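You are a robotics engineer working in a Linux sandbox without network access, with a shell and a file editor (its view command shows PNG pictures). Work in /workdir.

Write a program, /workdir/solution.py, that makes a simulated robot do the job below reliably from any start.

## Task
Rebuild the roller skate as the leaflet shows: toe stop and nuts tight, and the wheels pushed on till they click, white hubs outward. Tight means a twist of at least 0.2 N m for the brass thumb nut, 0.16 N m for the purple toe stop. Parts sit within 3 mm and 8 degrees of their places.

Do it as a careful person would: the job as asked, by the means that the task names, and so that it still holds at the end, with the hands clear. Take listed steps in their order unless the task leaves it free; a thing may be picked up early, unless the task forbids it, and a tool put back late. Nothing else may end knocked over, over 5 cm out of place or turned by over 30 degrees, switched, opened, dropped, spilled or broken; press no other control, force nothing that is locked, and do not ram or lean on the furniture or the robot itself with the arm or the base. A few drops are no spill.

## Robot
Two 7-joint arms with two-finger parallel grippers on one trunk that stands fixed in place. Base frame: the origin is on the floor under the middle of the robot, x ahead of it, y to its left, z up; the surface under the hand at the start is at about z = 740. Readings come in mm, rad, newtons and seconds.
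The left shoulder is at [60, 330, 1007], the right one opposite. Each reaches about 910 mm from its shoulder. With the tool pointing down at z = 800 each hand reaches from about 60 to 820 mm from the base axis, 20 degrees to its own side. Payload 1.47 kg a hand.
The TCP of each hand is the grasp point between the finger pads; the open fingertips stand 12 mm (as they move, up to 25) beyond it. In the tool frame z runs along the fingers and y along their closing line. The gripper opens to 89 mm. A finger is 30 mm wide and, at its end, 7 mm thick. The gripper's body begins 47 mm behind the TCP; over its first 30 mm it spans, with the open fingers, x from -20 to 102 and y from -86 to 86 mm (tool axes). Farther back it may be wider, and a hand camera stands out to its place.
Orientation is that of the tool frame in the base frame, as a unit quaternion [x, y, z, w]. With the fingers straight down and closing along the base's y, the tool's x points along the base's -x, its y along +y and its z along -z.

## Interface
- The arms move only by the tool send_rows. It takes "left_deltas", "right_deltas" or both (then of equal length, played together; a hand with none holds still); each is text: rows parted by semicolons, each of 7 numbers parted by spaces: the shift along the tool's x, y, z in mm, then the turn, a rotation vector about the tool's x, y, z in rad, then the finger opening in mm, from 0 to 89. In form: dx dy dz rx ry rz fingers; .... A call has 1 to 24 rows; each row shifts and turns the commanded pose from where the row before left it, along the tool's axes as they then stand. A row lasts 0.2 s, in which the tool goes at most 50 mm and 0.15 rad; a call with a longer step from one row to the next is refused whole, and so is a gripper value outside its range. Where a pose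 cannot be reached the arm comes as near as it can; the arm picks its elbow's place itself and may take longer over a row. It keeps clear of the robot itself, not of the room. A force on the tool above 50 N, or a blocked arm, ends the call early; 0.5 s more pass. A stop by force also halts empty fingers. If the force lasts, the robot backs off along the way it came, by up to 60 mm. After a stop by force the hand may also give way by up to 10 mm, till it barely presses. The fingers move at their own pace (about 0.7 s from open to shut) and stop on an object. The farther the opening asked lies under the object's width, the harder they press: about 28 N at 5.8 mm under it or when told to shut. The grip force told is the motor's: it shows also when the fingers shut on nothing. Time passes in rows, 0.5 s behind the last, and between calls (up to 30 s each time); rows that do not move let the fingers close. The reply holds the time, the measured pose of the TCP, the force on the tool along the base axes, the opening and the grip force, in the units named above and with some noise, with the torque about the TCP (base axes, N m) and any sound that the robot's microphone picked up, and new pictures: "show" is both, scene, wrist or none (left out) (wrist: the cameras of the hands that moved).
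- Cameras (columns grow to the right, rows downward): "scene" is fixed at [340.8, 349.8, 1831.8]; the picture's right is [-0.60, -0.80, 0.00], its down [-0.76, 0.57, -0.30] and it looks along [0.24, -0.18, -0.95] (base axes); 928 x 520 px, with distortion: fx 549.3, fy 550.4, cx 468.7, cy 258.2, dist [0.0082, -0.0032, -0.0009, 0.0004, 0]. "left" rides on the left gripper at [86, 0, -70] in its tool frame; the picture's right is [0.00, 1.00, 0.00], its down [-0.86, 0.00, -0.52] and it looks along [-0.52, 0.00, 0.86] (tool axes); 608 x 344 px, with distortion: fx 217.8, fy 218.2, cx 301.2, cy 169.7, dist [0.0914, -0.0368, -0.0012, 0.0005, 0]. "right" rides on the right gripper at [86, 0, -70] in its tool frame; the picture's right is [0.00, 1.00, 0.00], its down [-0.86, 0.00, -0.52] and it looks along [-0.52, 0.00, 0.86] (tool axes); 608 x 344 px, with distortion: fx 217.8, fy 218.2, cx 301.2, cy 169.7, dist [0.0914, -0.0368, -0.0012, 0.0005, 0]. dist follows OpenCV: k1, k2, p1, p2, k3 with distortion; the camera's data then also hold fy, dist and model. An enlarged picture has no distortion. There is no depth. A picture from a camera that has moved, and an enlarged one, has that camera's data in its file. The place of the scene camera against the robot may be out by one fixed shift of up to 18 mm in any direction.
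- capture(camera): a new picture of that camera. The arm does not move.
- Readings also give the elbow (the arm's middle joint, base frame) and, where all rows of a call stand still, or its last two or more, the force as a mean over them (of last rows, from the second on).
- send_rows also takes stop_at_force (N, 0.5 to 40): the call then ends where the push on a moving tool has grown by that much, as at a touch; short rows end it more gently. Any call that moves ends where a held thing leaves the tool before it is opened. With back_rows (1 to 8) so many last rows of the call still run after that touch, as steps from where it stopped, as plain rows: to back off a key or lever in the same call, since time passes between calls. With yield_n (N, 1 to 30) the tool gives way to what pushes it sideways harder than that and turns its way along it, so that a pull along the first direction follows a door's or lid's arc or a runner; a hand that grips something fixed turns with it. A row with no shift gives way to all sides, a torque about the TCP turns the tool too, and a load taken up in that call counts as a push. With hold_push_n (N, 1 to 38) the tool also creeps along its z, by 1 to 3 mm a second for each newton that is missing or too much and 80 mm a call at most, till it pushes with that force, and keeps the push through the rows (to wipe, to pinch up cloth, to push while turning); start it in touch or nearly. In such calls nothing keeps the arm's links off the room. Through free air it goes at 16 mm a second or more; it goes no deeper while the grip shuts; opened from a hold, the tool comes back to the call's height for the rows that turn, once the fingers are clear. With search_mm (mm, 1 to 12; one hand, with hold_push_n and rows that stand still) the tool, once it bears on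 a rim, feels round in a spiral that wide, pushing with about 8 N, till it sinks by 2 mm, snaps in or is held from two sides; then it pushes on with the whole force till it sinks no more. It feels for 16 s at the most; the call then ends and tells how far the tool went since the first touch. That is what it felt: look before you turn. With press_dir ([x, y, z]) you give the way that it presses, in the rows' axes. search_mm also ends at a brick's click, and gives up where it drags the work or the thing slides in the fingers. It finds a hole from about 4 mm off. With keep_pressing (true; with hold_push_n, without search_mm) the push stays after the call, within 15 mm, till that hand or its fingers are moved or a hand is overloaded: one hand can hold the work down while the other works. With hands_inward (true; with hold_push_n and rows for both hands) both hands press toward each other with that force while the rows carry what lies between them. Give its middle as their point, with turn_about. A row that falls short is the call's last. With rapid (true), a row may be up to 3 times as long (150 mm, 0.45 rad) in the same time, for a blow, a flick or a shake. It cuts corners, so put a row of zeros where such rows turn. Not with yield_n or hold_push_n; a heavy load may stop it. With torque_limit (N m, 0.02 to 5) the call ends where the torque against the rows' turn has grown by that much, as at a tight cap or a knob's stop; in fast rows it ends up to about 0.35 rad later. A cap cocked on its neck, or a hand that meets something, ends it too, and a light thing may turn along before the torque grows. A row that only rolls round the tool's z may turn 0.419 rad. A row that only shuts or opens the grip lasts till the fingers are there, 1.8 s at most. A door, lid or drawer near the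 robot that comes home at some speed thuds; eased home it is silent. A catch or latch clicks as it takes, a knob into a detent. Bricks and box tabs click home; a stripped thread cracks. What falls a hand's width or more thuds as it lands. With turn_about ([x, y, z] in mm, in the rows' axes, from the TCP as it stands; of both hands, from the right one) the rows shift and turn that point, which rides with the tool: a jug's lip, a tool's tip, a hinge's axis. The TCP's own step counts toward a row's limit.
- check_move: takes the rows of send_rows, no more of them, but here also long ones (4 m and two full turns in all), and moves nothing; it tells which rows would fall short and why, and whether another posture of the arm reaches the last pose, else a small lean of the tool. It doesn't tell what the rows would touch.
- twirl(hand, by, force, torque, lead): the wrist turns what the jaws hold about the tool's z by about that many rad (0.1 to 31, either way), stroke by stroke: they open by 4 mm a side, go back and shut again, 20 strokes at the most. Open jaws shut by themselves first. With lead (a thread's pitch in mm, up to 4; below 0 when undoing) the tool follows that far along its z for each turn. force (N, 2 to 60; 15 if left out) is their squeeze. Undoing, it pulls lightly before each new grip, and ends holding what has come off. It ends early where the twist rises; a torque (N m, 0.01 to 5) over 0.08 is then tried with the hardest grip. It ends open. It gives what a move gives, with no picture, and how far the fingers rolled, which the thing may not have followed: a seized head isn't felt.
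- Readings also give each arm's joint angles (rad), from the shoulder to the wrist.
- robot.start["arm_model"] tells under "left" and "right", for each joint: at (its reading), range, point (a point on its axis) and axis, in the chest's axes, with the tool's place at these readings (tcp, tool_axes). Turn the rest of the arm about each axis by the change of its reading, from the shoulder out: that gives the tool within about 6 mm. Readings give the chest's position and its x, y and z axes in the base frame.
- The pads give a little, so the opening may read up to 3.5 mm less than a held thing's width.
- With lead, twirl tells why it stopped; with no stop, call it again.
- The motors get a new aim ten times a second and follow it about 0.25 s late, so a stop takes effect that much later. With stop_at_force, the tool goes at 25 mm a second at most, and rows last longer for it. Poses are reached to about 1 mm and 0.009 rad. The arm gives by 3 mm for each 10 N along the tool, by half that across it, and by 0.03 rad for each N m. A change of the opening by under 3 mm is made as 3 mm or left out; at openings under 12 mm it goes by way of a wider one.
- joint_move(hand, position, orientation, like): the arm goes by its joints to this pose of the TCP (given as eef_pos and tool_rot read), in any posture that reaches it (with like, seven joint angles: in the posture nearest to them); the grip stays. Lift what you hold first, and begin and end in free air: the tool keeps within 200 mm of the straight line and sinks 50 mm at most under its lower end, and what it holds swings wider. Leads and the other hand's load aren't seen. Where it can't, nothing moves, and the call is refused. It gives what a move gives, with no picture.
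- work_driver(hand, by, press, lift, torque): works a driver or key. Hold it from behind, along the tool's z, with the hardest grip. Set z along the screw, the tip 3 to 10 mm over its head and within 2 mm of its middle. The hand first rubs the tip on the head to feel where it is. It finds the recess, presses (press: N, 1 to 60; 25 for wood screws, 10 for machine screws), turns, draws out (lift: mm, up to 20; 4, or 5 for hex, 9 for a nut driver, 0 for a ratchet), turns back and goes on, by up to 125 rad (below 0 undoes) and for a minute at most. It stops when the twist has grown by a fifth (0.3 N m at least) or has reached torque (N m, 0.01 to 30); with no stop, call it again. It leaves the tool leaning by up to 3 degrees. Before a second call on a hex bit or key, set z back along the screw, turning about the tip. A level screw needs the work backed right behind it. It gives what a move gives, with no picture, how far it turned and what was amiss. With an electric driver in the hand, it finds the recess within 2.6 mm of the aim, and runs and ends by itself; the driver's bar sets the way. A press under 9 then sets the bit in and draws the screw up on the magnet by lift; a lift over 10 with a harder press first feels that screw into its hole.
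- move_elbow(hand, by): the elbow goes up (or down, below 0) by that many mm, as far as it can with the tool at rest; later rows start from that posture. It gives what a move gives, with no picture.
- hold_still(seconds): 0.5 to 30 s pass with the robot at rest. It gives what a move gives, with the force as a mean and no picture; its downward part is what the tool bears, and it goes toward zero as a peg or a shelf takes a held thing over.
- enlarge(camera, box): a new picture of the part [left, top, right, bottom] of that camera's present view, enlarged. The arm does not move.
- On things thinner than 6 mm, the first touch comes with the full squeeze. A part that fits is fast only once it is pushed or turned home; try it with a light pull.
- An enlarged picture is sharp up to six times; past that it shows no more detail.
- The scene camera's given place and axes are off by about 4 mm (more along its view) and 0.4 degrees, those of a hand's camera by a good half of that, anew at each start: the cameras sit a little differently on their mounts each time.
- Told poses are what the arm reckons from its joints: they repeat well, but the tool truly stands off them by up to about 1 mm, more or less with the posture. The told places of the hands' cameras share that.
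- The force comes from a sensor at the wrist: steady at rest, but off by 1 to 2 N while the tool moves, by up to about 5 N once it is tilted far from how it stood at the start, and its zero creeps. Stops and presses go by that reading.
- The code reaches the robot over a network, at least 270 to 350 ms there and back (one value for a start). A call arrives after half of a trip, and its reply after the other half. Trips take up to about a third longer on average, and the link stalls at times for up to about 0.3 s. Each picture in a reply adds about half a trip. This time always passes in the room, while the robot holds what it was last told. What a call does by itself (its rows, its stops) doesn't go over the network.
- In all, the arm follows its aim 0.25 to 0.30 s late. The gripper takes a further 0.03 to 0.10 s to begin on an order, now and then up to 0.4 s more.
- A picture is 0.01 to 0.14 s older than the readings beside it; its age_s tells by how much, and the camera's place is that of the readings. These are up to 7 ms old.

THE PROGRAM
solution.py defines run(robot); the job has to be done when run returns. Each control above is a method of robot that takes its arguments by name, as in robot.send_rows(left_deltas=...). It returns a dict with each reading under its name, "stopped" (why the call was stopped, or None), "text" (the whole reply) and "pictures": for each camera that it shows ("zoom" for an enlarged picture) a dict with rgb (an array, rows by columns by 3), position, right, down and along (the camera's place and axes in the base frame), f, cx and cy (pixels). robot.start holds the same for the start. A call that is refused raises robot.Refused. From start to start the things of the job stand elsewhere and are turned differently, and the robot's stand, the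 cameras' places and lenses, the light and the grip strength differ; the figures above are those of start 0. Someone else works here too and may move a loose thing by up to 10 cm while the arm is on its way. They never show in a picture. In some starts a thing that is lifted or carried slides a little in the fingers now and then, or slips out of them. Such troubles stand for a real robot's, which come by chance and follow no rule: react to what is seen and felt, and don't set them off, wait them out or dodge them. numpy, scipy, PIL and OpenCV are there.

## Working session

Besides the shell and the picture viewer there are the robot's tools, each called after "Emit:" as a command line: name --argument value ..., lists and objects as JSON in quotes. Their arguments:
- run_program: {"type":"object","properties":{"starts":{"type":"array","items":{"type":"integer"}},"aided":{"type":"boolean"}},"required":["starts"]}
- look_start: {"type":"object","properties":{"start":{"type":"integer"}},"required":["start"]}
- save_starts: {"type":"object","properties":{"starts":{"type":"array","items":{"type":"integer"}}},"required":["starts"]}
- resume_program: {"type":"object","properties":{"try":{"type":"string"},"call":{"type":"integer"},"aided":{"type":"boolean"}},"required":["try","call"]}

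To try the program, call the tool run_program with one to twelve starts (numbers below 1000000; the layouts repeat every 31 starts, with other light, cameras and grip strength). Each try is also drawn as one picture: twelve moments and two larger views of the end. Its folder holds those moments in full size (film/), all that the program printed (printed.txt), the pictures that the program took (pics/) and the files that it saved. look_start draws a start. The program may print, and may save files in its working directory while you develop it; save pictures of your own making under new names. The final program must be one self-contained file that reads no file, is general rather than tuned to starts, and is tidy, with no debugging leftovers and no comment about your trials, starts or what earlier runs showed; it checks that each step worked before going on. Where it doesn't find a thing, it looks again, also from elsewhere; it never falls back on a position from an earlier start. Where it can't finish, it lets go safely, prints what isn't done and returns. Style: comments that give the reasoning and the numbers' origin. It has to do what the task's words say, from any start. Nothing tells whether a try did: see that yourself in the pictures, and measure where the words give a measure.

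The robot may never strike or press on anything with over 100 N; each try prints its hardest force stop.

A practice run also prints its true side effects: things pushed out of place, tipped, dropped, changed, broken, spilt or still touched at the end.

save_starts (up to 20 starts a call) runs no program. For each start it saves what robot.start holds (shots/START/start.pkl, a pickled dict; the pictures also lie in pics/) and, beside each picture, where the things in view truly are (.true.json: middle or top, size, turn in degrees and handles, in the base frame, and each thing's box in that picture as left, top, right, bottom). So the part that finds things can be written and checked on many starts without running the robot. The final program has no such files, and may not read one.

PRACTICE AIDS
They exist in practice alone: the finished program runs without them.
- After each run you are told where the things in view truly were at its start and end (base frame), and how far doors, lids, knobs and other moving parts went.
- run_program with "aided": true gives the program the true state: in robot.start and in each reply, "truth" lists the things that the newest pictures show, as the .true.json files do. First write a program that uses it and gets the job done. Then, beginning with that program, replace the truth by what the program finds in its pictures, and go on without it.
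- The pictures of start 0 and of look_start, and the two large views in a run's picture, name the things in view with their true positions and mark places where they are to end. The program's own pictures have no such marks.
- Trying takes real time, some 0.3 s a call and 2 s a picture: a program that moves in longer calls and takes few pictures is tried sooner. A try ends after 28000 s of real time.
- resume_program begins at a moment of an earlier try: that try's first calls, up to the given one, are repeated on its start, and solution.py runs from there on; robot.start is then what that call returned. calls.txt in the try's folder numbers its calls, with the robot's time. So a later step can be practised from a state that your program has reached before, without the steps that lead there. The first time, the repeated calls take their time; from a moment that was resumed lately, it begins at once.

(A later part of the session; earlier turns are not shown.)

```bash
cd /workdir/dev; sed -n 1,420p job.py
```

```text
# ---------------------------------------------------------------- the bench

class Bench:
    """What stands where on the table, and how the arms get about over it."""

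    def __init__(self, robot):
        self.robot = robot
        self.arms = [Arm(robot, 'left'), Arm(robot, 'right')]
        self.busy = None        # the arm that is over the work
        self.skate = None       # its pose
        self.boards = []        # their poses
        self.fixtures = [box((-2000, 2000), (-2000, 2000), (0, TABLE_Z))]
        self.parts = []

    def over_pins(self):
        return self.skate[2, 3] + KINGPIN_TOP

    def top_under(self, point):
        on_board = any(s.distance(np.r_[point[:2], TABLE_Z + 1]) < 0 for s in self.fixtures)
        return TABLE_Z + BOARD_THICKNESS * on_board

    def assembly(self):
        """The solids of the skate and of the parts on it."""
        return SKATE.placed(self.skate) + [s for part in self.parts if part.slot for s in part.solids()]

    def solids(self):
        """The solids of all things whose places are known."""
        return self.fixtures + SKATE.placed(self.skate) + [s for p in self.parts if p.T is not None for s in p.solids()]

    def high(self):
        """A height of the TCP from which a joint move, which may sink 50 mm, clears the kingpins."""
        return self.over_pins() + 85

    def raised(self, T, points):
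        """The pose T, lifted if need be till these points of its frame clear the kingpins."""
        return shifted(T, max(self.over_pins() + 18 - apply(T, points)[:, 2].min(), 0) * Z)

    def way_out(self, kind, T):
        """The shifts that take a part at T out from under the skate, till it can go straight up. Mostly it can."""
        x, _, z = apply(inverse(self.skate), T[:3, 3])
        away = (T[:3, 3] - apply(self.skate, (np.clip(x, -88, 100), 0, 0))) * (1, 1, 0)  # from the sole's middle line
        if z > -50 or np.linalg.norm(away) > 110 + kind.radius:
            return [0 * Z]
        column = apply(T, kind.skin[::3]) + np.arange(25, 230, 12)[:, None, None] * Z
        for aside in range(0, 121, 12):
            if min(solid.distance(column + aside * unit(away)).min() for solid in self.assembly()) > 20:
                break
        return [0 * Z] + [25 * Z, 25 * Z + aside * unit(away)] * (aside > 0)  # 25 mm lift it over the boards' pegs

    def rise(self, arm):
        """Straight up, and at the end a little inward, for reach."""
        inward = unit((arm.chain.shoulder - arm.aim[:3, 3]) * (1, 1, 0))
        for slanted in (45, 400):  # slanted all the way if the arm is stretched already
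            up = self.high() - arm.aim[2, 3]
            straight = shifted(arm.aim, max(up - slanted, 0) * Z)
            if up < 3 or not arm.move(straight, shifted(straight, min(up, slanted) * (Z + 0.6 * inward)), rest=False):
                return

    def park(self, arm, aside=45):
        """Out of the other arm's way: as high as at the start, and some degrees to its own side of the skate."""
        azimuth = bearing(self.skate[:3, 3] - arm.chain.shoulder) + math.copysign(rad(aside), arm.chain.shoulder[1])
        at = arm.chain.shoulder + 420 * spin(azimuth * Z)[:, 0]
        arm.swing(pose((at[0], at[1], TABLE_Z + 370), tilted(azimuth, 0.5)))

    def use(self, arm):
        """Lifts the arm that worked last, and parks it if it is the other one's turn."""
        if self.busy:
            self.rise(self.busy)
            if self.busy is not arm:
                self.park(self.busy)
        self.busy = arm

    def overlook(self, point):
        """Brings the nearer hand's camera high above the point, leaning so as to look past the fingers."""
        arm = min(self.arms, key=lambda a: np.linalg.norm(point - a.chain.shoulder))
        self.use(arm)
        way = (point - arm.chain.shoulder) * (1, 1, 0)
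        R = tilted(bearing(way), 0.45)
        at = arm.chain.shoulder + unit(way) * min(np.linalg.norm(way), 700) - R @ arm.mount[:3, 3]
        arm.swing(pose((at[0], at[1], self.high()), R))
        if arm.opening < OPEN:
            arm.fingers(OPEN)
        return arm

    # ------------------------------------------------------------ finding the kit

    def survey(self):
        """Finds boards and toe stop roughly by their colours, then measures everything from close above."""
        views = [View(picture) for picture in self.robot.start['pictures'].values()]
        spots = [spot for view in views for spot in spot_boards(view)]
        for aside in (45, 25, 60):  # the arms hide things, so all three cameras look again with the arms elsewhere
            self.skate = self.between(spots)
            for arm in self.arms:
                self.park(arm, aside)
            views += [View(self.robot.capture(camera=name)['pictures'][name]) for name in ('scene', 'left', 'right')]
            spots += [spot for view in views[-3:] for spot in spot_boards(view)]
            if {side for _, _, side in spots} == {-1, 1}:
                break
        for arm in self.arms:
            arm.find_camera()
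        self.skate = self.between(spots)
        self.find_skate()
        for side in (1, -1):
            self.find_board([T for _, T, s in sorted(spots, key=lambda spot: -spot[0]) if s == side], side)
        purple = [p for view in views for p in blobs(view, 'purple', TABLE_Z + 20, 600, 2500)]
        toe_stop = Part(TOE_STOP, pose(min(purple, key=lambda p: np.linalg.norm(p - self.skate[:3, 3]),
                                           default=self.skate[:3, 3])))
        self.parts.append(toe_stop)
        self.hunt(toe_stop)

    def between(self, spots):
        """Where to look for the skate first: between the boards, or else a board's length beside the one."""
        best = {side: T for _, T, side in sorted(spots, key=lambda spot: spot[0])}
        points = [apply(T, (0, -300 * side * (len(best) == 1), 0)) for side, T in best.items()]
        points = points or [arm.T[:3, 3] + 300 * X for arm in self.arms]
        return pose(np.r_[np.mean(points, 0)[:2], TABLE_Z + PLATE_HEIGHT])

    def find_skate(self):
        likeliest = self.skate[:3, 3]
        across = np.cross(Z, unit(likeliest * (1, 1, 0)))
        for aside in (0, 120, -120, 240, -240):
            point = likeliest + aside * across
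            arm = self.overlook(point)
            guesses = [pose(point, spin(yaw * Z)) for yaw in np.radians(np.arange(0, 360, 4))]
            _, T = recognise(SKATE, guesses, [arm.look()], 140, (4, 4, 3, 0.002, 0.002, 0.05))
            views = [arm.look(around(apply(T, (x, 0, 25)), 75)) for x in (-65, 55)]
            score, T = best_fit(SKATE, [shifted(T, h * Z) for h in (-3, 0, 3)], views, (3, 3, 3, 0.002, 0.002, 0.02))
            print('skate', round(score, 2), T[:3, 3], deg(T)); [save_fit('skate', v, [(SKATE, T)], f'{score:.2f}') for v in views]  #D
            if score > 0.45:
                self.skate = T
                return
        raise Defeat('the skate is not to be seen')

    def find_board(self, spots, side):
        """Fits a board with all that is on it; a part that is not where it should be shows when it is taken."""
        parts, board = board_layout(side)
        whole = Shape(board.solids + [s for kind, T in parts for s in kind.shape.placed(T)])
        for spot in spots[:4]:
            # From beyond the wheels the camera sees their hubs as well.
            arm = self.overlook(apply(spot, (-55, side * 60, 0)))
            view = arm.look(apply(spot, [(x, side * y, 0) for x in (-175, 65) for y in (-170, 180)]))
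            guesses = [turned(spot, yaw * Z, spot[:3, 3]) for yaw in np.radians(np.arange(-10, 11, 1.5))]
            score, T = recognise(whole, guesses, [view], 40, (4, 4, 0.3, FIXED, FIXED, 0.03))
            print('board', side, round(score, 2), T[:3, 3], deg(T)); save_fit('board', view, [(whole, T)], f'{score:.2f}')  #D
            if score > 0.35:
                self.boards.append(T)
                self.fixtures += board.placed(T)
                self.parts += [Part(kind, white_side_out(view, T @ P) if kind is WHEEL else T @ P) for kind, P in parts]
                return
        raise Defeat('a board of parts is not to be seen')

    def hunt(self, part, on_pin=()):
        """Finds a loose part however it lies: on the table, on the skate, or in one of the poses `on_pin`."""
        part.T, near, level = None, part.last[:3, 3], TABLE_Z + BOARD_THICKNESS + 5
        # These looks overlap, and see behind the skate for each other.
        points = [np.r_[apply(self.skate, (x, y, 0))[:2], level]
                  for x in (-170, 20, 210) for y in range(-640, 641, 183)]
        points += [np.r_[near[:2], level], self.skate[:3, 3]]
        points.sort(key=lambda point: np.linalg.norm((point - near) * (1, 1, 0.3)))
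        score, T = 0.0, None
        for found in (found for point in points for found in self.sightings(part.kind, point, on_pin)):
            score, T = max((score, T), found, key=first)
            if score > 0.48:  # other things imitate a part up to about 0.4
                break
        if score < 0.35:
            raise Defeat(f'a {part.kind.name} is not to be found')
        # A ring's faces are alike. The nut's only look so: it is taken to lie as it was last, till its thread tells.
        up = part.last[:3, 2] if part.kind is NUT else T[:3, 2] if part.kind.two_sided else Z
        part.T = part.last = T if T[:3, 2] @ up >= 0 else T @ OVER

    def sightings(self, kind, point, on_pin):
        """What may be a stray part of this kind round the point, as (support, pose), the likeliest first."""
        arm, on_skate = self.overlook(point), point[2] > TABLE_Z + 50
        wide, stand = arm.look(around(point, 150)), arm.aim
        known = [s for part in self.parts if part.T is not None and not part.slot for s in part.solids()]
        strange = strangeness(wide, kind, point, self.boards, known + ([] if on_skate else self.assembly()))
        like = [part.T[:3, 3] for part in self.parts if part.kind is kind and part.T is not None]
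        if on_skate:  # steel on steel has no tint of its own, so all of the plate is searched
            places = [(list(on_pin), 8)] + [(kind.lies(apply(self.skate, (x, 0, -2))), 50) for x in (-80, 0, 80)]
        else:
            places = [(kind.lies(np.r_[spot[:2], self.top_under(spot)]), 10 + kind.radius / 2)
                      for spot in suspects(wide, strange, kind, point)]
        print('  wide', kind.name, point, [(p[0][0][:3, 3].round()).tolist() for p in places if p[0]]); save_fit('wide ' + kind.name, wide, [])  #D

        def stray(T):
            if kind is WASHER and abs(T[2, 2]) < 0.4:  # any two lines would pass for a washer on its edge
                return False
            uv = wide.project(apply(T, 0.85 * kind.skin + 0.15 * kind.middle))
            columns, rows = uv[wide.inside(uv)].astype(int).T
            return strange[rows, columns].sum() > 0.2 * len(uv) and all(np.linalg.norm(T[:3, 3] - p) > 12 for p in like)
        for lies, reach in (place for place in places if place[0]):
            view = arm.look(around(apply(lies[0], kind.middle), kind.radius + reach + 8))
            _, T = recognise(kind.shape, lies, [view], reach, LEANING, 3, stray)
            if T is None:
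                continue
            score, T = recognise(kind.shape, [T] + kind.tumbles(T), [view], 10, LEANING)
            print('  stray', round(score, 2), T[:3, 3], T[2, :3]); save_fit('stray ' + kind.name, view, [(kind.shape, T)], f'{score:.2f}')  #D
            if score > 0.33:
                score, T = self.measure(kind, T, view, lies)
                room = min(solid.distance(apply(T, kind.skin)).min() for solid in self.solids())
                print('  room', round(room, 1), stray(T))  #D
                if stray(T) and abs(room) < 6:  # a real part neither floats nor sinks into things
                    yield score, T
                arm.move(stand)

    def measure(self, kind, T, view, lies):
        """A second look from 150 mm aside gives a part's height, and tells if it is level like one of the `lies`."""
        arm, middle, screens = self.busy, apply(T, kind.middle), self.assembly()
        over, inward = np.r_[middle[:2], view.eye[2]], unit((arm.chain.shoulder - middle) * (1, 1, 0))

        def merit(way):
            """Best along a level hole, to see a wheel's hub; rather inward; and with nothing in between."""
            other = arm.view_from(shifted(arm.aim, over + 150 * way - view.eye))
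            hidden = np.any([s.hides(other.eye, apply(T, kind.skin)) for s in screens + other.screens], 0).mean()
            apart = min(np.linalg.norm(other.eye - view.eye) / 50, 3)
            return abs(way @ T[:3, 2]) + 0.5 * way @ inward - 4 * hidden + apart
        arm.move(shifted(arm.aim, over + 150 * max((turn[:3, 0] for turn in TURNS), key=merit) - view.eye))
        views = [view, arm.look(around(middle, kind.radius + 20))]
        along = (middle - view.eye) / (middle[2] - view.eye[2])
        _, T = best_fit(kind.shape, [shifted(T, h * along) for h in range(-15, 36, 5)], views, LEANING, pull=12)
        leaning = recognise(kind.shape, [T] + kind.tumbles(T), views, 8, LEANING)
        middle = apply(leaning[1], kind.middle)
        level = (3, 3, 3) + (0.1 if kind is TRUCK else 0.005,) * 2 + (0.1,)
        score, T = recognise(kind.shape, [shifted(L, middle - apply(L, kind.middle)) for L in lies], views, 8, level)
        print('  two looks', round(score, 2), T[:3, 3], T[2, :3], 'leaning', round(leaning[0], 2), leaning[1][:3, 3], leaning[1][2, :3])  #D
        leans = leaning[0] > score + 0.05
        score, T = leaning if leans else (score, T)
        lowest = min(apply(T, kind.skin), key=lambda point: point[2])
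        air = lowest[2] - self.top_under(lowest if leans else middle)
        print('  air', round(air, 1))  #D
        if -6 < air < (0 if leans else 3):  # it rests on a top, whose height is known better
            T = shifted(T, -air * along)
        [save_fit('stray2 ' + kind.name, v, [(kind.shape, T)], f'{score:.2f}') for v in views]  #D
        if kind is WHEEL:
            T = white_side_out(max(views, key=lambda v: abs(unit(v.eye - middle) @ T[:3, 2])), T)
        return score, T


# ---------------------------------------------------------------- the job

Plan = collections.namedtuple('Plan', 'cost arm grip pick place arc')


class Job(Bench):
    def __init__(self, robot):
        super().__init__(robot)
        self.slots = leaflet()
        self.held, self.grip = None, None  # the part in the busy hand, and its grip as last measured
        self.failed = []        # the plans that went wrong for the present slot
        self.flaws = []         # what is amiss with parts that are fitted

    # ------------------------------------------------------------ planning

    def seat(self, slot):
        """The pose of a part that sits in the slot."""
        if slot.host is None:
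            return self.skate @ slot.T
        return (slot.host.part.T if slot.host.part else self.seat(slot.host)) @ slot.T

    def planner(self, arm, up_to=None):
        """A planner among all that is known; the slots `up_to` this one count as filled."""
        solids = self.solids()
        for slot in self.slots[:self.slots.index(up_to) + 1] if up_to else ():
            solids += [] if slot.part else slot.kind.shape.placed(self.seat(slot))
        return Planner(arm, solids, self.skate[:3, 0])

    def picks(self, arm, part, grips):
        """For each grip, the cost of taking the part so and the part's pose that goes with it."""
        sides = [part.T] if part.kind.two_sided or part.T[2, 2] > 0.8 else [part.T, part.T @ OVER]
        stands = [side @ turn for side in sides for turn in turns_of(part.kind)]
        *way, out = self.way_out(part.kind, part.T)
        way += [out + h * Z for h in np.linspace(0, self.over_pins() + 50 - part.T[2, 3] - out[2], 7)]
        return [(grip.cost + cost + 2 * sum(plan.arm is arm and plan.grip is grip for plan in self.failed), stands[k])
                for grip, (cost, k) in zip(grips, self.planner(arm).best(part.kind, stands, grips, SPREAD, way))]

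    def places(self, arm, slot, grips):
        """For each grip, the cost of fitting the part so, its turn in the slot, and the arc of a screwing stroke."""
        kind, seat, planner, turns = slot.kind, self.seat(slot), self.planner(arm, slot), turns_of(slot.kind)
        if kind in THREADS:
            up = THREADS[kind].length * Z
            found = planner.widest([shifted(seat @ turn, up) for turn in turns], grips, [-up])
            return [(cost, turns[k], arc) for cost, k, arc in found]
        way = [h * seat[:3, 2] for h in np.linspace(0, slot.entry + 15, 3)]
        if kind is WHEEL:
            way += [way[-1] + h * Z for h in (30, 65)]
        found = planner.best(kind, [seat @ turn for turn in turns], grips, LET_GO, way)
        return [(cost, turns[k], 0.0) for cost, k in found]

    def choose(self, slot, grips):
        """The part for this slot and its plan, such that the like parts still suit the like slots."""
        parts = [p for p in self.parts if p.kind is slot.kind and not p.slot]
        slots = [s for s in self.slots if s.kind is slot.kind and not s.part]
        picks = {arm: [self.picks(arm, part, grips) for part in parts] for arm in self.arms}
        places = {arm: [self.places(arm, s, grips) for s in slots] for arm in self.arms}
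        plans = [[min((Plan(pick[0] + place[0], arm, grip, pick[1], *place[1:]) for arm in self.arms
                       for grip, pick, place in zip(grips, picks[arm][i], places[arm][j])),
                      key=first) for j in range(len(slots))] for i in range(len(parts))]
        costs = np.minimum([[plan.cost for plan in row] for row in plans], 1e3)
        costs[:, 0] *= 1.01  # between equals the present slot gets the easier part
        costs[:, 0] -= [1e4 * (part.T[2, 3] > TABLE_Z + 100) for part in parts]  # one lying on the skate goes first
        i = linear_sum_assignment(costs.T)[1][0]
        return parts[i], plans[i][0]

    def rest(self, arm, grip, slot):
        """Where to lay down a part held so, as (cost, its pose): as upright as can be, near the arm that fits it."""
        kind, planner = slot.kind, self.planner(arm)
        slot.fitter = slot.fitter or min(self.arms, key=lambda a: min(map(first, self.places(a, slot, GRIPS[kind]))))
        spots = [(0, apply(board, (-48, y, 0))) for board in self.boards for y in (-70, 70)]  # a free strip
        spots.append((3, apply(self.skate, (-200, 0, TABLE_Z - self.skate[2, 3]))))  # in easy reach, but near the edge
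        shoulder = slot.fitter.chain.shoulder
        rests = [(cost + awkwardness(up) + drop / 3 + 2 * (np.linalg.norm(spot - shoulder) / 550) ** 4,
                  kind.lying(up, spot + drop * Z, yaw)) for up in ups_within_reach(grip)[:4] for cost, spot in spots
                 for drop in (2, 9) for yaw in np.radians(np.arange(0, 360, 30))]
        # What is let go on its rim had better roll along the table than toward its edge.
        rests = [(cost + 6 * abs(T[:3, 2] @ self.skate[:3, 1]), T) for cost, T in rests
                 if planner.room_for(apply(T, kind.skin)) > 1 and len(self.way_out(kind, T)) == 1]
        if not rests:
            return np.inf, None
        costs, stands = zip(*rests)
        cost, k = planner.best(kind, stands, [grip], LET_GO, [h * Z for h in np.linspace(0, 200, 5)], costs)[0]
        return cost, stands[k]

    def meeting(self, giver, taker, kind, held):
        """How the other hand can take over a part that is `held` so, as (cost, its grip, the part's pose then)."""
        solids = finger_solids(held.width) + finger_solids(held.width + LET_GO) + HAND_BODY
        by_giver = Planner(taker, [s.moved(held.T) for s in solids], np.zeros(3))
        hand, limbs = hand_points(kind.width, kind.width + SPREAD), np.full((2, 3), 1e3)
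        # It comes onto the part's top, and from well opposite the first hand.
        grips = [grip._replace(T=turn @ grip.T) for grip in MORE_GRIPS[kind] for turn in turns_of(kind)[::9]]
        grips = [(grip.cost + 3 * (1 + grip.T[:3, 2] @ held.T[:3, 2])
                  + by_giver.crowding(grip.T, limbs, hand, np.outer((0, -30, -70, -130), grip.T[:3, 2])), grip)
                 for grip in grips if grip.T[2, 2] < -0.75 and grip.T[:3, 2] @ held.T[:3, 2] < -0.2]
        # It is passed over the table, in line with the kit, where the farther arm has the shortest way.
        spots = sorted(apply(self.skate, [(-60, y, 0) for y in range(-480, 481, 80)]),
                       key=lambda spot: max(np.linalg.norm(spot - arm.chain.shoulder) for arm in self.arms))[:3]
        across, best = frame(taker.chain.shoulder - giver.chain.shoulder), (np.inf, None, None)
        for own, grip in sorted(grips, key=first)[:4]:
            hands = [(giver, held.T), (taker, grip.T)]
            hands += [(arm, T @ pose(-130 * Z)) for arm, T in hands]
            points = np.concatenate([apply(T, hand[0][::9]) for _, T in hands])
            line_up = frame(held.T[:3, 2] - grip.T[:3, 2]).T  # the line from wrist to wrist lies about across the robot
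            poses = np.array([self.raised(pose(spot, spin(yaw * Z) @ across @ turn[:3, :3] @ line_up), points)
                              for spot in spots for yaw in (-0.5, 0, 0.5) for turn in TURNS])
            costs = own + sum(self.planner(arm).strain(poses @ T)[0] for arm, T in hands) / 2
            costs += (poses[:, 2, 3] - self.over_pins()) / 60  # the lower, the less harm if it falls
            best = min(best, (costs.min(), grip, poses[costs.argmin()]), key=first)
        return best

    # ------------------------------------------------------------ taking and carrying

    def take(self, part, plan):
        """Looks at the part from close above, where it may have been moved from just now, and grips it."""
        arm, kind, width = plan.arm, part.kind, plan.grip.width
        outline, tips = apply(plan.pick, kind.skin), skin(finger_solids(width), 30)

        def way_in(tool, room):
            """From where the fingertips are `room` over the part and over the tallest one, a wheel on a board."""
            back = [shifted(tool, drawn_back(kind, tool) + shift) for shift in self.way_out(kind, plan.pick)[::-1]]
            up = max(TABLE_Z + 68, outline[:, 2].max()) + room - apply(back[0], tips)[:, 2].min()
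            return shifted(back[0], max(up, 0) * Z), *back, tool
        self.use(arm)
        part.T, above = None, way_in(plan.pick @ plan.grip.T, 10)[0]
        arm.swing(shifted(above, max(self.high() - above[2, 3], 0) * Z))
        arm.opening = width + SPREAD
        arm.move(above)
        view = arm.look(np.concatenate([outline + 10 * d for d in (X, -X, Y, -Y)]))
        guesses = [T for _, T in search(kind.shape, plan.pick, view, 12, count=2)]
        yaw = 0.05 if abs(plan.pick[2, 2]) < 0.9 or kind is TRUCK else FIXED
        score, T = best_fit(kind.shape, guesses, [view], (3, 3, 1.5, FIXED, FIXED, yaw))
        print('  pick', kind.name, round(score, 2), T is not None and (T[:3, 3], T[:3, 3] - plan.pick[:3, 3], deg(T @ inverse(plan.pick)))); save_fit('pick ' + kind.name, view, [(kind.shape, T)] if score else [], f'{score:.2f}')  #D
        self.failed.append(plan)  # should it come to another attempt, that prefers another grip
        if score < 0.35:
            raise Trouble(f'the {kind.name} is not where it was')
        # One picture tells the distance less well than the known height does.
        T = shifted(T, (T[:3, 3] - view.eye) * (plan.pick[2, 3] - T[2, 3]) / (T[2, 3] - view.eye[2]))
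        tool = T @ plan.grip.T
        if arm.move(*way_in(tool, 0), stop_at_force=5) and np.linalg.norm(arm.T[:3, 3] - tool[:3, 3]) > 2.5:
            raise Trouble(f'the fingers met something over the {kind.name}')
        usual = any(grip is plan.grip for grip in GRIPS[kind])
        if not usual and apply(tool, tips)[:, 2].min() < self.top_under(tool[:3, 3]) + 6:
            # To hold what lies this low, the tips must brush the top. They grow as they shut.
            arm.press(-Z, 3)
            arm.move(shifted(arm.aim, (fingertip(width) - fingertip(arm.gap) + 0.3) * Z))
        arm.fingers(0)
        self.held, self.grip = part, plan.grip._replace(T=inverse(T) @ arm.T)
        if abs(arm.gap + 1 - width) > 3:
            gap = arm.gap
            self.release(SPREAD)
            raise Trouble(f'the fingers closed to {gap} mm on the {kind.name}')

    def release(self, room=LET_GO):
        arm, kind, self.held = self.busy, self.held.kind, None
        arm.fingers(self.grip.width + room)
        if drawn_back(kind, arm.aim).any():
            arm.move(shifted(arm.aim, drawn_back(kind, arm.aim)), step=11)

    def check_hold(self):
        part = self.held
        part.last = self.busy.T @ inverse(self.grip.T)
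        if self.busy.gap < 0.6 * self.grip.width - 1:
            self.held = None
            raise Trouble(f'the {part.kind.name} slipped out of the fingers')

    def carry(self, goal):
        """Takes the tool straight up, over the kingpins, and down to the goal."""
        arm = self.busy
        hand = skin(finger_solids(self.grip.width) + HAND_BODY, 30)
        load = np.r_[apply(inverse(self.grip.T), self.held.kind.skin), hand]
        out = [shifted(arm.aim, shift) for shift in self.way_out(self.held.kind, arm.T @ inverse(self.grip.T))]
        start, end = self.raised(out[-1], load), self.raised(goal, load)
        # On the way it takes the turns that the joints pass, so that the last joint never runs into its stop.
        turns = arm.chain.forward(np.linspace(arm.joints, arm.chain.solve(end[None])[0][0], 5))[0][:, :3, :3]
        way = [self.raised(pose(p, R), load) for p, R in zip(np.linspace(start[:3, 3], end[:3, 3], 5), turns)][1:-1]
        stopped = arm.move(shifted(arm.aim, 5 * Z), shifted(arm.aim, 18 * Z), *out[1:], start, *way, end, goal)
        self.check_hold()
        if stopped == OUT_OF_REACH:  # the arm has wound itself up on the way, and a joint move unwinds it
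            self.rise(arm)
            arm.swing(shifted(end, max(self.high() - end[2, 3], 0) * Z))
```

```bash
cd /workdir/dev; sed -n 420,810p job.py; cat run.py
```

```text
            arm.swing(shifted(end, max(self.high() - end[2, 3], 0) * Z))
            stopped = arm.move(goal)
            self.check_hold()
        if stopped:
            raise Trouble(f'the way with the {self.held.kind.name} ended early: {stopped}')

    def lay_down(self, slot):
        cost, rest = self.rest(self.busy, self.grip, slot)
        if cost == np.inf:
            raise Defeat(f'there is no place to put the {self.held.kind.name} down')
        print('  lay down', self.busy.name, round(cost, 2), rest[:3, 3], rest[2, :3])  #D
        self.carry(shifted(rest, 25 * Z) @ self.grip.T)
        self.busy.move(rest @ self.grip.T, stop_at_force=4)
        self.held.last = rest
        self.release()

    def hand_over(self, grip, meeting):
        """Holds the part out over the table, where the other hand takes it by this grip."""
        giver, kind = self.busy, self.held.kind
        taker = next(arm for arm in self.arms if arm is not giver)
        self.carry(meeting @ self.grip.T)
        T = self.measure_held(giver.look(apply(giver.T @ inverse(self.grip.T), 1.4 * kind.skin - 0.4 * kind.middle)))
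        ready = T @ grip.T @ pose(-130 * Z)
        taker.fingers(grip.width + SPREAD)
        taker.swing(shifted(ready, 70 * Z))
        taker.move(ready)
        if not taker.move(T @ grip.T, stop_at_force=5):
            taker.fingers(0)
        print('  handed', taker.gap, taker.force, giver.force, (inverse(T @ grip.T) @ taker.T)[:3, 3])  #D
        if abs(taker.gap + 1 - grip.width) < 3:
            giver.fingers(self.grip.width + LET_GO)
            idle, self.busy, self.grip = giver, taker, grip._replace(T=self.grip.T @ inverse(giver.T) @ taker.T)
        else:
            taker.fingers(grip.width + SPREAD)
            idle = taker
        idle.move(idle.aim @ pose(-40 * Z), step=11, rest=False)
        idle.move(idle.aim @ pose(-90 * Z), shifted(idle.aim @ pose(-90 * Z), 70 * Z))
        self.park(idle)
        self.check_hold()

    def drag(self, part, grips):
        """For a part that none of the grips can get at: the shut fingers bear on it and draw it to where one can."""
        kind, T, options = part.kind, part.T, []
        body = apply(T, kind.skin)
        top = body[body[:, 2] > body[:, 2].max() - 1.5].mean(0)
        stands = [shifted(turn, top + 3 * Z) for turn in TURNS]
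        for way in (length * turn[:3, 0] for turn in TURNS[::3] for length in (35, 70)):
            part.T = shifted(T, way)
            then = min(30, *(cost for arm in self.arms for cost, _ in self.picks(arm, part, grips)))
            part.T = None
            for arm in self.arms:
                planner = self.planner(arm)
                blocked = sum(planner.room_for(body + 3 * Z + share * way) < 0.5 for share in (0.3, 0.6, 1))
                shifts = [0 * way, way / 2] + [way + h * Z for h in range(0, 201, 50)]
                found = planner.best(WASHER, stands, FINGERTIPS, 6, shifts)
                options += [(then + 20 * blocked + cost + grip.cost, arm, stands[k] @ grip.T, way)
                            for grip, (cost, k) in zip(FINGERTIPS, found)]
        cost, arm, tool, way = min(options, key=first)
        if cost == np.inf:
            raise Defeat(f'a {kind.name} lies where the fingers cannot get at it')
        print('== turn: drag', kind.name, arm.name, round(cost, 1), top, way, tool[:3, 2])  #D
        self.use(arm)
        arm.fingers(0)
        arm.swing(shifted(tool, way + max(self.high() - tool[2, 3], 0) * Z))
        arm.move(shifted(tool, way + 6 * Z))  # it comes in by the way that it leaves
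        arm.move(shifted(tool, 6 * Z), step=11)
        arm.press(-Z, 7)
        arm.move(shifted(arm.aim, way), step=3, hold_push_n=4, press_dir=(-arm.T[2, :3]).tolist())
        arm.aim, part.last = arm.T, shifted(T, way)

    def turn_over(self, part, slot):
        """For a part that lies so that no grip suits its slot: lays it down in a handier way, by one hand or by both.

        If the second hand can fit it at once, it keeps it, and the plan for that is returned.
        """
        kind, options = part.kind, []
        grips = MORE_GRIPS[kind] + ODD_GRIPS[kind]
        for arm, other in (self.arms, self.arms[::-1]):
            picks = zip(grips, self.picks(arm, part, grips))
            plans = sorted((Plan(cost, arm, grip, T, None, 0.0) for grip, (cost, T) in picks if cost < np.inf),
                           key=first)
            for plan in sorted(plans, key=lambda plan: plan.cost + awkwardness(ups_within_reach(plan.grip)[0]))[:6]:
                options.append((plan.cost + self.rest(arm, plan.grip, slot)[0], plan, None, None))
            meetings = ((*self.meeting(arm, other, kind, plan.grip), plan) for plan in plans[:20])
            for cost, grip, meeting, plan in itertools.islice((m for m in meetings if m[0] < np.inf), 4):
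                options.append((plan.cost + cost + self.rest(other, grip, slot)[0], plan, (grip, meeting), None))
                more, *place = self.places(other, slot, [grip])[0]
                then = Plan(more, other, grip, None, *place)  # fitting it at once saves another pick
                options.append((plan.cost + cost + more - 4, plan, (grip, meeting), then))
        cost, plan, passing, then = min(options, key=first, default=(np.inf, None, None, None))
        if cost == np.inf:
            return self.drag(part, grips)
        print(f'== turn over {kind.name}: {plan.arm.name} cost {cost:.2f} w {plan.grip.width} z {(plan.pick @ plan.grip.T)[:3, 2]}', passing[1][:3, 3] if passing else '', 'fit' if then else '')  #D
        self.take(part, plan)
        if passing:
            self.hand_over(*passing)
        if then and self.busy is then.arm:
            return then
        return self.lay_down(slot)

    # ------------------------------------------------------------ fitting

    def sight_pose(self, slot, turn):
        """The tool's pose with the part just off the pin, and shifted aside till the camera sees the pin's end."""
        seat, grip = self.seat(slot), self.grip.T
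        near = shifted(seat @ turn, (slot.entry + 12) * seat[:3, 2])
        rim = apply(seat, slot.pin_end + circle(np.zeros(3), np.eye(3), 7, 3)[0])
        forward = unit(np.cross((near @ grip)[:3, 1], seat[:3, 2]))
        for aside in range(0, 61, 3):
            for angle in (0, 0.5, -0.5, 1, -1, 1.57, -1.57, math.pi):
                T = shifted(near, aside * spin(angle * seat[:3, 2]) @ forward)
                view = self.busy.view_from(T @ grip)
                if not any(s.hides(view.eye, rim).any() for s in slot.kind.shape.placed(T) + view.screens):
                    return T @ grip
        return near @ grip

    def measure_held(self, view):
        """Mostly a part sits as it was gripped. If it has slid, then between the pads and round their middle."""
        arm, kind = self.busy, self.held.kind
        guess, (_, closing, along) = arm.T @ inverse(self.grip.T), arm.T[:3, :3].T
        guesses = [guess] + [T for _, T in search(kind.shape, guess, view, 8, across=view.axes[2])]
        score, T = best_fit(kind.shape, guesses, [view], (1.5, 1.5, 0.15, 0.004, 0.004, 0.004), axes=view.axes.T)
        pads = arm.T[:3, 3] + (fingertip(arm.gap) - 8) * along
        guesses = [shifted(turned(guess, tilt * closing, pads), -sag * Z)
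                   for tilt in np.arange(-0.4, 0.41, 0.1) for sag in (0, 6)]
        roll = 0.15 if kind is TRUCK else 0.03
        if kind is TRUCK:  # its tube can roll as well
            guesses = [turned(G, a * G[:3, 1], apply(G, AXLE)) for G in guesses for a in (-0.25, 0, 0.25)]
        slid = recognise(kind.shape, guesses, [view], 10, (4, 0.5, 4, roll, 0.15, roll), across=view.axes[2],
                         axes=arm.T[:3, :3], pull=14)
        print('  held', round(score, 2), (inverse(guess) @ T)[:3, 3], deg(inverse(guess) @ T), 'slid', round(slid[0], 2), (inverse(guess) @ slid[1])[:3, 3], deg(inverse(guess) @ slid[1]))  #D
        if slid[0] > score + 0.1:  # the extra freedom alone gains up to 0.05, a tilt of 5 degrees 0.14 or more
            score, T = slid
        if score < 0.25:
            save_fit('unseen ' + kind.name, view, [(kind.shape, T)])  #D
            raise Trouble(f'the {kind.name} is not to be made out in the hand')
        self.grip = self.grip._replace(T=inverse(T) @ arm.T)
        return T

    def sight(self, slot):
        """Measures the held part and its pin in one picture, so that the errors of arm and camera cancel."""
        arm, kind, seat = self.busy, slot.kind, self.seat(slot)
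        shape, host = (TRUCK.shape, slot.host.part.T) if slot.host else (SKATE, self.skate)
        points = [apply(arm.T @ inverse(self.grip.T), kind.skin) + 7 * d for d in (X, -X, Y, -Y)]
        points += [around(apply(seat, slot.pin_end), 16)] + [around(host[:3, 3], 18)] * (kind is WHEEL)
        view = arm.look(np.concatenate(points))
        T = self.measure_held(view)
        screens = kind.shape.placed(T) + [s for p in self.parts if p.slot not in (None, slot.host) for s in p.solids()]
        guesses = [host] + [G for _, G in search(shape, host, view, 4, screens, view.axes[2])]
        host_score, host = best_fit(shape, guesses, [view], (2, 2, 1.5, 0.002, 0.002, 0.01), screens)
        seat = host @ slot.T
        pin_score, pin = best_fit(slot.pin, [seat], [view], (0.7, 0.7, 0.1, FIXED, FIXED, FIXED), screens,
                                  pull=6, axes=seat[:3, :3])
        print('  host', round(host_score, 2), seat[:3, 3] - self.seat(slot)[:3, 3], 'pin', round(pin_score, 2), pin[:3, 3] - seat[:3, 3]); save_fit('sight ' + slot.name, view, [(kind.shape, T), (shape, host, screens), (slot.pin, pin, screens)], f'{host_score:.2f} {pin_score:.2f}')  #D
        return pin if pin_score > 0.3 else seat

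    def slide_on(self, slot, turn):
        """Slides the held part along its pin till it bears on its seat or thread; returns the seat as sighted."""
        arm = self.busy
        self.carry(self.sight_pose(slot, turn))
        for _ in range(3):
            seat = self.sight(slot) @ turn
            held, out = inverse(self.grip.T), seat[:3, 2]
            stopped = arm.move(*[shifted(seat, (slot.entry + h) * out) @ self.grip.T for h in (9, 3)], step=8)
            self.check_hold()
            if stopped:
                break
            # Heights are measured to about 1.5 mm. A thread begins at the pin's end; a wheel gets stiff near its seat.
            enough = slot.entry + 1.5 if slot.kind in THREADS else 7 if slot.kind is WHEEL else 2.5
            short = np.inf
            if slot.kind not in THREADS:
                short = (inverse(seat) @ arm.press(-out, int(slot.entry / 3) + 6) @ held)[2, 3]
                print('  pressed', round(short, 2), (inverse(seat) @ arm.T @ held)[:3, 3])  #D
                self.check_hold()
            if short > enough:  # it is caught on a rim, or has to be centred on its thread: feel round
                short = (inverse(seat) @ arm.press(-out, 2, search_mm=3) @ held)[2, 3]
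                print('  felt', round(short, 2), (inverse(seat) @ arm.T @ held)[:3, 3])  #D
                self.check_hold()
            if slot.kind in THREADS and short <= enough:
                return shifted(seat, ((arm.T @ held)[:3, 3] - seat[:3, 3]) * (1, 1, 0))  # feel is finer than sight
            # A ring that sticks well down its pin is canted by the fingers, and will drop once they let go.
            will_drop = slot.kind in (WASHER, ORANGE, BLUE) and short < slot.entry - 6
            if will_drop or short <= enough:
                return seat
            arm.move(shifted(arm.aim, (slot.entry + 12 - short) * out), self.sight_pose(slot, turn), step=8)
            self.check_hold()
        raise Trouble(f'the {slot.kind.name} does not go onto its pin')

    def twist(self, axis, readings=1):
        """The torque that the hand bears about an upright line: a mean, for one reading has 0.02 N m of noise."""
        arm, found = self.busy, []
        for k in range(readings):
            if k:
                arm.send([np.zeros(6)])
            found.append(arm.torque[2] + np.cross(arm.T[:3, 3] - axis, arm.force)[2] / 1000)
        return np.mean(found)

    def tighten(self, kind, axis):
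        """Grips a snug part and turns it in small steps, 0.4 rad at most; returns the highest twist, and the angle.

        The robot's own torque stop springs back, so the twist is read at rest. The reading's zero shifts with the
        arm's posture, by up to 0.3 N m a rad, so that is read with open fingers before and after.
        """
        arm, step = self.busy, 0.05
        felt, free = [self.twist(axis, 4)], arm.force
        arm.fingers(0)
        self.check_hold()
        while len(felt) <= 8 and max(felt) - felt[0] < THREADS[kind].twist + 0.14:  # the pads slip at 0.35 N m or more
            arm.move(shifted(turned(arm.aim, -step * Z, axis), 0.2 * (arm.force - free)))  # it gives way sideways
            felt.append(self.twist(axis, 2))
            print('   step', len(felt) - 1, round(felt[-1] - felt[0], 3), arm.force - free, arm.gap)  #D
        arm.fingers(kind.width + LET_GO)
        zeros = np.linspace(felt[0], self.twist(axis, 4), len(felt))
        print('  tightened', round(max(felt - zeros), 3), 'drift', round(zeros[-1] - zeros[0], 3), len(felt) - 1)  #D
        return max(felt - zeros), step * (len(felt) - 1)

    def feel_top(self, kind):
        """The height of the top of a part between the open fingers, as the shut fingertips feel it."""
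        arm = self.busy
        arm.move(shifted(arm.aim, (kind.height + 2) * Z), step=11)
        arm.fingers(0)
        top = apply(arm.press(-Z, 8), skin(finger_solids(0), 30))[:, 2].min()
        arm.move(shifted(arm.aim, 4 * Z))
        arm.fingers(kind.width + LET_GO)
        return top

    def screw(self, slot, plan, seat):
        """Clockwise strokes about the pin: quick ones till the part is snug, then slow ones to the twist."""
        arm, kind, axis = plan.arm, slot.kind, seat[:3, 3]
        tight, pitch, height = THREADS[kind]
        felt = (arm.T @ inverse(self.grip.T))[2, 3] - seat[2, 3]
        grip = shifted(self.grip.T, min(felt - height, 0) * Z)  # the first stroke must not lift it off the thread

        def turn(begin, end, step, press=0.0, **options):
            angles = np.linspace(begin, end, math.ceil(abs(end - begin) / step + 0.01) + 1)[1:]
            # The hand follows the thread down, as far as that goes.
            heights = np.maximum(height - pitch * np.maximum(angles - begin, 0) / (2 * math.pi), 0) - press
            return arm.move(*[shifted(turned(seat, -a * Z, axis), h * Z) @ grip for a, h in zip(angles, heights)],
                            turn=step + 0.01, **options)

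        snug, start, limit, peaks = False, 0.0, 0.14, []
        for stroke in range(70):  # the shortest arc takes about 45
            if snug:
                peak, angle = self.tighten(kind, axis)
                snug, angle = peak > 0.08, start + angle
                if snug:
                    peaks.append(peak)
                else:  # it was the reading's zero that had grown
                    limit += 0.06
                # A margin for the noise, unless several grips on other facets could do no better.
                if peak > tight + 0.07 or len(peaks) == 8:
                    break
            else:
                arm.fingers(0)
                self.check_hold()
                stopped = turn(0, plan.arc, 0.13 if height > pitch else 0.08, 1.0, torque_limit=limit)
                from_middle = (inverse(seat) @ arm.T @ inverse(grip))[:3, :3] @ spin(plan.arc / 2 * Z)
                angle, loaded = plan.arc / 2 - rotvec_of(from_middle)[2], self.twist(axis)
                print('  stroke', round(height, 2), bool(stopped), round(math.degrees(angle)), (inverse(seat) @ arm.T @ inverse(grip))[:3, 3], 'F', arm.force, arm.gap)  #D
                arm.fingers(kind.width + LET_GO)
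                snug = stopped or loaded - self.twist(axis) > 0.1 or height < -pitch
            height -= pitch * angle / (2 * math.pi)
            start = 0.21 * (len(peaks) % 3) if snug else 0.0  # the nut has ten facets: a third of one further each time
            grip = plan.grip.T
            turn(angle + 0.01, start, 0.28, rapid=True)
            if stroke == 0 or stroke % 7 == 0 and not snug:  # the fingers must stay on the nut and off its washer
                off = self.feel_top(kind) - kind.height / 2 - height - seat[2, 3]
                print('  top', round(off, 2))  #D
                if stroke == 0 and off < -6:  # a nut's thread takes from one side only; else it drops by 9 mm
                    part, self.held = self.held, None
                    part.T = part.last = self.seat(slot) @ OVER
                    raise Trouble(f'the {kind.name} has not taken the thread, so it must be upside down')
                if stroke == 0:  # sight may be 2 mm out
                    seat = shifted(seat, np.clip(off, -3, 3) * Z)
                else:           # the part may lag behind the fingers
                    height += off
                turn(start + 0.01, start, 0.28)
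        return max(peaks, default=0.0) > tight + 0.02

    def push_home(self, out):
        """Pushes against `out` harder step by step till it clicks, giving way to what pushes back sideways."""
        arm = self.busy
        start, free, clicks = arm.T[:3, 3], arm.force, arm.clicks
        for _ in range(24):
            push = arm.force @ out
            sideways = arm.force - push * out
            print('  push', round((start - arm.T[:3, 3]) @ out, 2), round(push, 1), sideways)  #D
            if arm.clicks > clicks or push > 43 or (start - arm.T[:3, 3]) @ out > 9:
                break
            # The arm gives 0.3 to 1 mm a newton, so a step stays under the robot's own stop at 50 N.
            step = min(4 if np.linalg.norm(sideways) < 4 else 2, 0.3 * (48 - push))
            arm.move(shifted(arm.aim, 0.45 * sideways - step * out))
        arm.move(arm.T)
        arm.ease(free)
        return arm.clicks > clicks

    def push_with_fingertips(self, slot):
        """For a wheel that is stiffer than the pads can hold (about 35 N): the shut fingers' corner on its hub."""
        seat, grips = self.seat(slot), GRIPS[WHEEL]
        _, arm, R = min(((cost + grip.cost, arm, (seat @ turn @ grip.T)[:3, :3]) for arm in self.arms
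                         for grip, (cost, turn, _) in zip(grips, self.places(arm, slot, grips))), key=first)
        out = seat[:3, 2]
        ready = pose(apply(seat, (0, 0, WHEEL.height / 2 + 18)) - R @ (15, 0, fingertip(0)), R)
        self.use(arm)
        arm.fingers(0)
        arm.swing(shifted(ready, (self.high() - ready[2, 3]) * Z))
        arm.move(ready)
        arm.press(-out, 12)
        clicked = self.push_home(out)
        arm.move(shifted(arm.aim, 15 * out))
        arm.fingers(WHEEL.width + LET_GO)
        return clicked

    def let_go(self, slot, seat):
        self.release()
        self.busy.move(shifted(self.busy.aim, (35 if slot.kind is WHEEL else 30) * seat[:3, 2]), step=11)

    def check_seated(self, slot, part, seat):
        """Sees in a picture that the part sits in its place."""
        kind = slot.kind
        view = self.busy.look(np.concatenate([apply(seat, kind.skin) + 5 * d for d in (X, -X, Y, -Y)]))
        screens = self.assembly()
        guesses = [seat] + [T for _, T in search(kind.shape, seat, view, 5, screens)]
        score, T = best_fit(kind.shape, guesses, [view], (2, 2, 2, 0.03, 0.03, 0.03), screens)
        print('  seated', round(score, 2), (inverse(seat) @ T)[:3, 3], deg(inverse(seat) @ T)); save_fit('seated ' + slot.name, view, [(kind.shape, T, screens)], f'{score:.2f}')  #D
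        if not slot.fast and (score < 0.28 or np.linalg.norm(T[:3, 3] - seat[:3, 3]) > 5):
            raise Trouble(f'the {kind.name} is not on its pin')
        part.T, part.slot, slot.part = T if kind is TRUCK else seat, slot, part

    def attempt(self, slot):
        for part in self.parts:
            if part.T is None:
                self.hunt(part, [self.seat(slot) @ pose(out * Z) for out in np.linspace(0, slot.entry, 4)])
        part, plan = self.choose(slot, GRIPS[slot.kind])
        if plan.cost > 20:
            part, plan = self.choose(slot, MORE_GRIPS[slot.kind])
        if plan.cost < np.inf:
            print(f'== {slot.name}: {plan.arm.name} cost {plan.cost:.2f} from {part.T[:3, 3]} z {(plan.pick @ plan.grip.T)[:3, 2]} -> {(self.seat(slot) @ plan.place @ plan.grip.T)[:3, 2]} arc {math.degrees(plan.arc):.0f}')  #D
            self.take(part, plan)
        elif not (plan := self.turn_over(part, slot)):
            return
        seat = self.slide_on(slot, plan.place)
        if slot.kind in THREADS:
            slot.fast = self.screw(slot, plan, seat)
        elif slot.kind is WHEEL:
            slot.fast = self.push_home(seat[:3, 2])
        self.let_go(slot, seat)
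        if slot.kind is WHEEL and not slot.fast:
            slot.fast = self.push_with_fingertips(slot)
        self.check_seated(slot, part, seat)
        if not slot.fast and slot.kind in (*THREADS, WHEEL):
            self.flaws.append(f'{slot.name} not {"heard to click" if slot.kind is WHEEL else "felt to be tight"}')

    def fill(self, slot):
        self.failed = []
        for _ in range(12):
            try:
                if self.held:  # after a mishap
                    self.lay_down(slot)
                self.attempt(slot)
            except (Trouble, self.robot.Refused) as trouble:
                print(f'{slot.name}: {trouble}; trying again')
            if slot.part:
                return
        raise Defeat(f'the {slot.name} could not be fitted')

    def inspect(self):
        """A last look from either side: the wheels must still be there, and show their white hubs."""
        for side in (1, -1):
            arm = self.overlook(apply(self.skate, (20, side * 200, 0)))
            view = arm.look(around(apply(self.skate, (0, side * 50, 40)), 110))
            for slot in self.slots:
                if slot.kind is WHEEL and side * slot.part.T[:3, 2] @ self.skate[:3, 1] > 0:
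                    score, T = recognise(WHEEL.shape, [slot.part.T], [view], 6, (2, 2, 2, 0.03, 0.03, 0.03))
                    print('  inspect', slot.name, round(score, 2), (inverse(slot.part.T) @ T)[:3, 3]); save_fit('inspect', view, [(WHEEL.shape, T)], f'{score:.2f}')  #D
                    if score < 0.28 or white_side_out(view, T) is not T:
                        self.flaws.append(f'{slot.name} not seen with its white hub outward')

    def leave(self):
        """Puts down what is still held and takes the hands clear."""
        if self.held:
            with contextlib.suppress(Trouble, Defeat):
                self.lay_down(next(slot for slot in self.slots if not slot.part))
        if self.held:  # as a last resort, straight down till it touches
            self.busy.move(shifted(self.busy.aim, (TABLE_Z - self.busy.aim[2, 3]) * Z), stop_at_force=4)
            self.release()
        self.use(None)

    def undone(self):
        return self.flaws + [f'{slot.name} not fitted' for slot in self.slots if not slot.part]


def run(robot):
    job = Job(robot)
    try:
        job.survey()
        for slot in job.slots:
            job.fill(slot)
        job.inspect()
    except (Defeat, robot.Refused) as why:
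        print(f'Giving up: {why}.')
    finally:
        job.leave()
    print(f'Not done: {"; ".join(job.undone())}.' if job.undone() else 'Done: the skate is rebuilt.')
```

```bash
cd /workdir/dev; cat t47.py off.py main.py harness.py brief.sh; ls ../runs | tail -20; nproc
```

```text
exec(open('/workdir/dev/off.py').read())
class Stop(Exception): pass
def stop(*a): raise Stop
job=restore(R(),'/workdir/runs/047_start43/ck256.pkl',live=False); job.take=stop; job.use=stop
slot=[s for s in job.slots if not s.part][0]; print(slot.name)
part=[p for p in job.parts if p.kind is WASHER and not p.slot][0]
print(job.way_out(WASHER,part.T)); t0=time.time()
p,plan=job.choose(slot,GRIPS[WASHER]); print(plan.cost,plan.arm.name,(plan.pick@plan.grip.T)[:3,2],time.time()-t0)
for at in [(660,161,750),(640,150,740),(620,110,740),(680,60,740),(760,40,740),(760,175,740),(700,175,740),(590,100,740)]:
    part.T=WASHER.lying(Z,np.array(at,float)); t0=time.time()
    p,plan=job.choose(slot,MORE_GRIPS[WASHER]); print(at,job.way_out(WASHER,part.T)[-1],round(plan.cost,1),plan.arm.name,(plan.pick@plan.grip.T)[:3,2])
    if plan.cost==np.inf:
        try: job.turn_over(part,slot)
        except Stop: pass
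        except Defeat as e: print(e)
    print('   ',round(time.time()-t0,1))
import sys,glob,json,re,time
from PIL import Image
src=''.join(open(f'/workdir/dev/{n}.py').read() for n in 'geo models arm plan job dbg stub harness'.split()); exec(src)
m=open('/workdir/dev/meas.py').read(); exec(m[m.index('def pic'):m.index('def tool_axes')]); exec(m[m.index('def pfit'):])
class R: Refused=Exception
def loadv(f):
    rgb,eye,axes,fo,c,dist,scr,poses=pickle.load(open(f,'rb'))[:8]
    v=View(dict(rgb=rgb,f=fo[0],fy=fo[1],cx=c[0],cy=c[1],dist=dist),pose(eye,axes.T),[Solid(*s) for s in scr])
    if scr:
        gap=np.linalg.norm(scr[0][0][:3,3]-scr[4][0][:3,3])-7.5; v.gap=gap
        v.T=scr[0][0]@inverse(finger_solids(gap,0.8)[0].T)
    return v,poses
def kind_of(f):
    return [k for k in KINDS.values() if k.name.replace(' ','_') in f][0]

def run(robot):
    RESUME = find_checkpoint(robot)
    job = restore(robot, RESUME) if RESUME else Job(Counting(robot, robot.start, 0))
    try:
        if not RESUME:
            job.survey()
        for slot in job.slots:
            if not slot.part:
                checkpoint(job)
                job.fill(slot)
        checkpoint(job)
        job.inspect()
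    except (Defeat, robot.Refused) as why:
        print('DEFEAT', why)
    finally:
        job.leave()
    print(f'Not done: {"; ".join(job.undone())}.' if job.undone() else 'Done: the skate is rebuilt.')

HOLD = False
PROBE = False
STEPS, MORE = 8, 0.15
class Counting:
    def __init__(self, robot, start, n): self._r, self.start, self.n = robot, start, n
    def __getattr__(self, name):
        f = getattr(self._r, name)
        if name == 'Refused': return f
        def call(**kw):
            self.n += 1
            return f(**kw)
        return call
KINDS = {k.name: k for k in (WASHER, ORANGE, BLUE, NUT, TOE_STOP, WHEEL, TRUCK)}
def checkpoint(job):
    st = dict(n=job.robot.n, start=job.robot.start, skate=job.skate, fixtures=[(s.T, s.half, s.is_round) for s in job.fixtures], boards=job.boards,
              parts=[(p.kind.name, p.T, job.slots.index(p.slot) if p.slot else None, p.last, p.last[:3, 3]) for p in job.parts],
              fast=[s.fast for s in job.slots], arms=[(a.aim, a.mount, a.opening) for a in job.arms], busy=job.arms.index(job.busy) if job.busy else None)
    pickle.dump(st, open(f'ck{job.robot.n}.pkl', 'wb')); print('CHECKPOINT', job.robot.n)
def restore(robot, file, live=True):
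    st = pickle.load(open(file, 'rb'))
    job = Job(Counting(robot, st['start'], st['n']))
    job.skate = st['skate']
    if 'boards' not in st:
        stub_survey(job, 0); job.skate = st['skate']
        st['parts'] = [p + (q.home, q.near) for p, q in zip(st['parts'], job.parts)]; job.parts = []
    else:
        job.boards = st['boards']
        for T, side in zip(job.boards, (1, -1)): job.fixtures += board_layout(side)[1].placed(T)
    for name, T, k, home, near in st['parts']:
        p = Part(KINDS[name], home); job.parts.append(p); p.T, p.last = T, T if T is not None else pose(near)
        if k is not None: p.slot = job.slots[k]; p.slot.part = p
    for s, f in zip(job.slots, st.get('fast', [bool(s.part) for s in job.slots])): s.fast = f
    for a, s in zip(job.arms, st['arms']):
        a.aim, a.mount, a.opening = s
        if live: a.send([np.zeros(6)])
    job.busy = None if st['busy'] is None else job.arms[st['busy']]
    return job
def find_checkpoint(robot):
    import glob
    if robot.start['time'] < 1: return ''
    best = []
    for f in glob.glob('/workdir/runs/*/ck*.pkl'):
        n = int(f.split('ck')[-1][:-4])
        try: lines = open(os.path.dirname(f) + '/calls.txt').read().splitlines()
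        except OSError: continue
        t = [float(l.split()[1]) for l in lines if l.split()[0] == str(n)]
        if t and abs(t[0] - robot.start['time']) < 60:
            st = pickle.load(open(f, 'rb'))
            best.append((sum(np.linalg.norm(a[0][:3, 3] - robot.start[s + '_eef_pos']) for a, s in zip(st['arms'], ('left', 'right'))) + 0.1 * abs(t[0] - robot.start['time']), f))
    print('NOTE resuming', min(best))
    assert min(best)[0] < 8
    return min(best)[1]
#!/bin/bash
# brief.sh run : log without the per-call trace
grep -v -E '^[0-9]+\.[0-9] [lr] |^  push |^  hub' /workdir/runs/$1/log.txt | sed 's/array//g; s/  */ /g' | cut -c1-190
034_start18
035_start16
036_start16
037_start16
038_start17
039_start16
040_start10
041_start10
042_start11
043_start13
043_start48
043_start49
045_start48
046_start48
047_start32
047_start35
047_start38
047_start40
047_start43
047_start50
2
```

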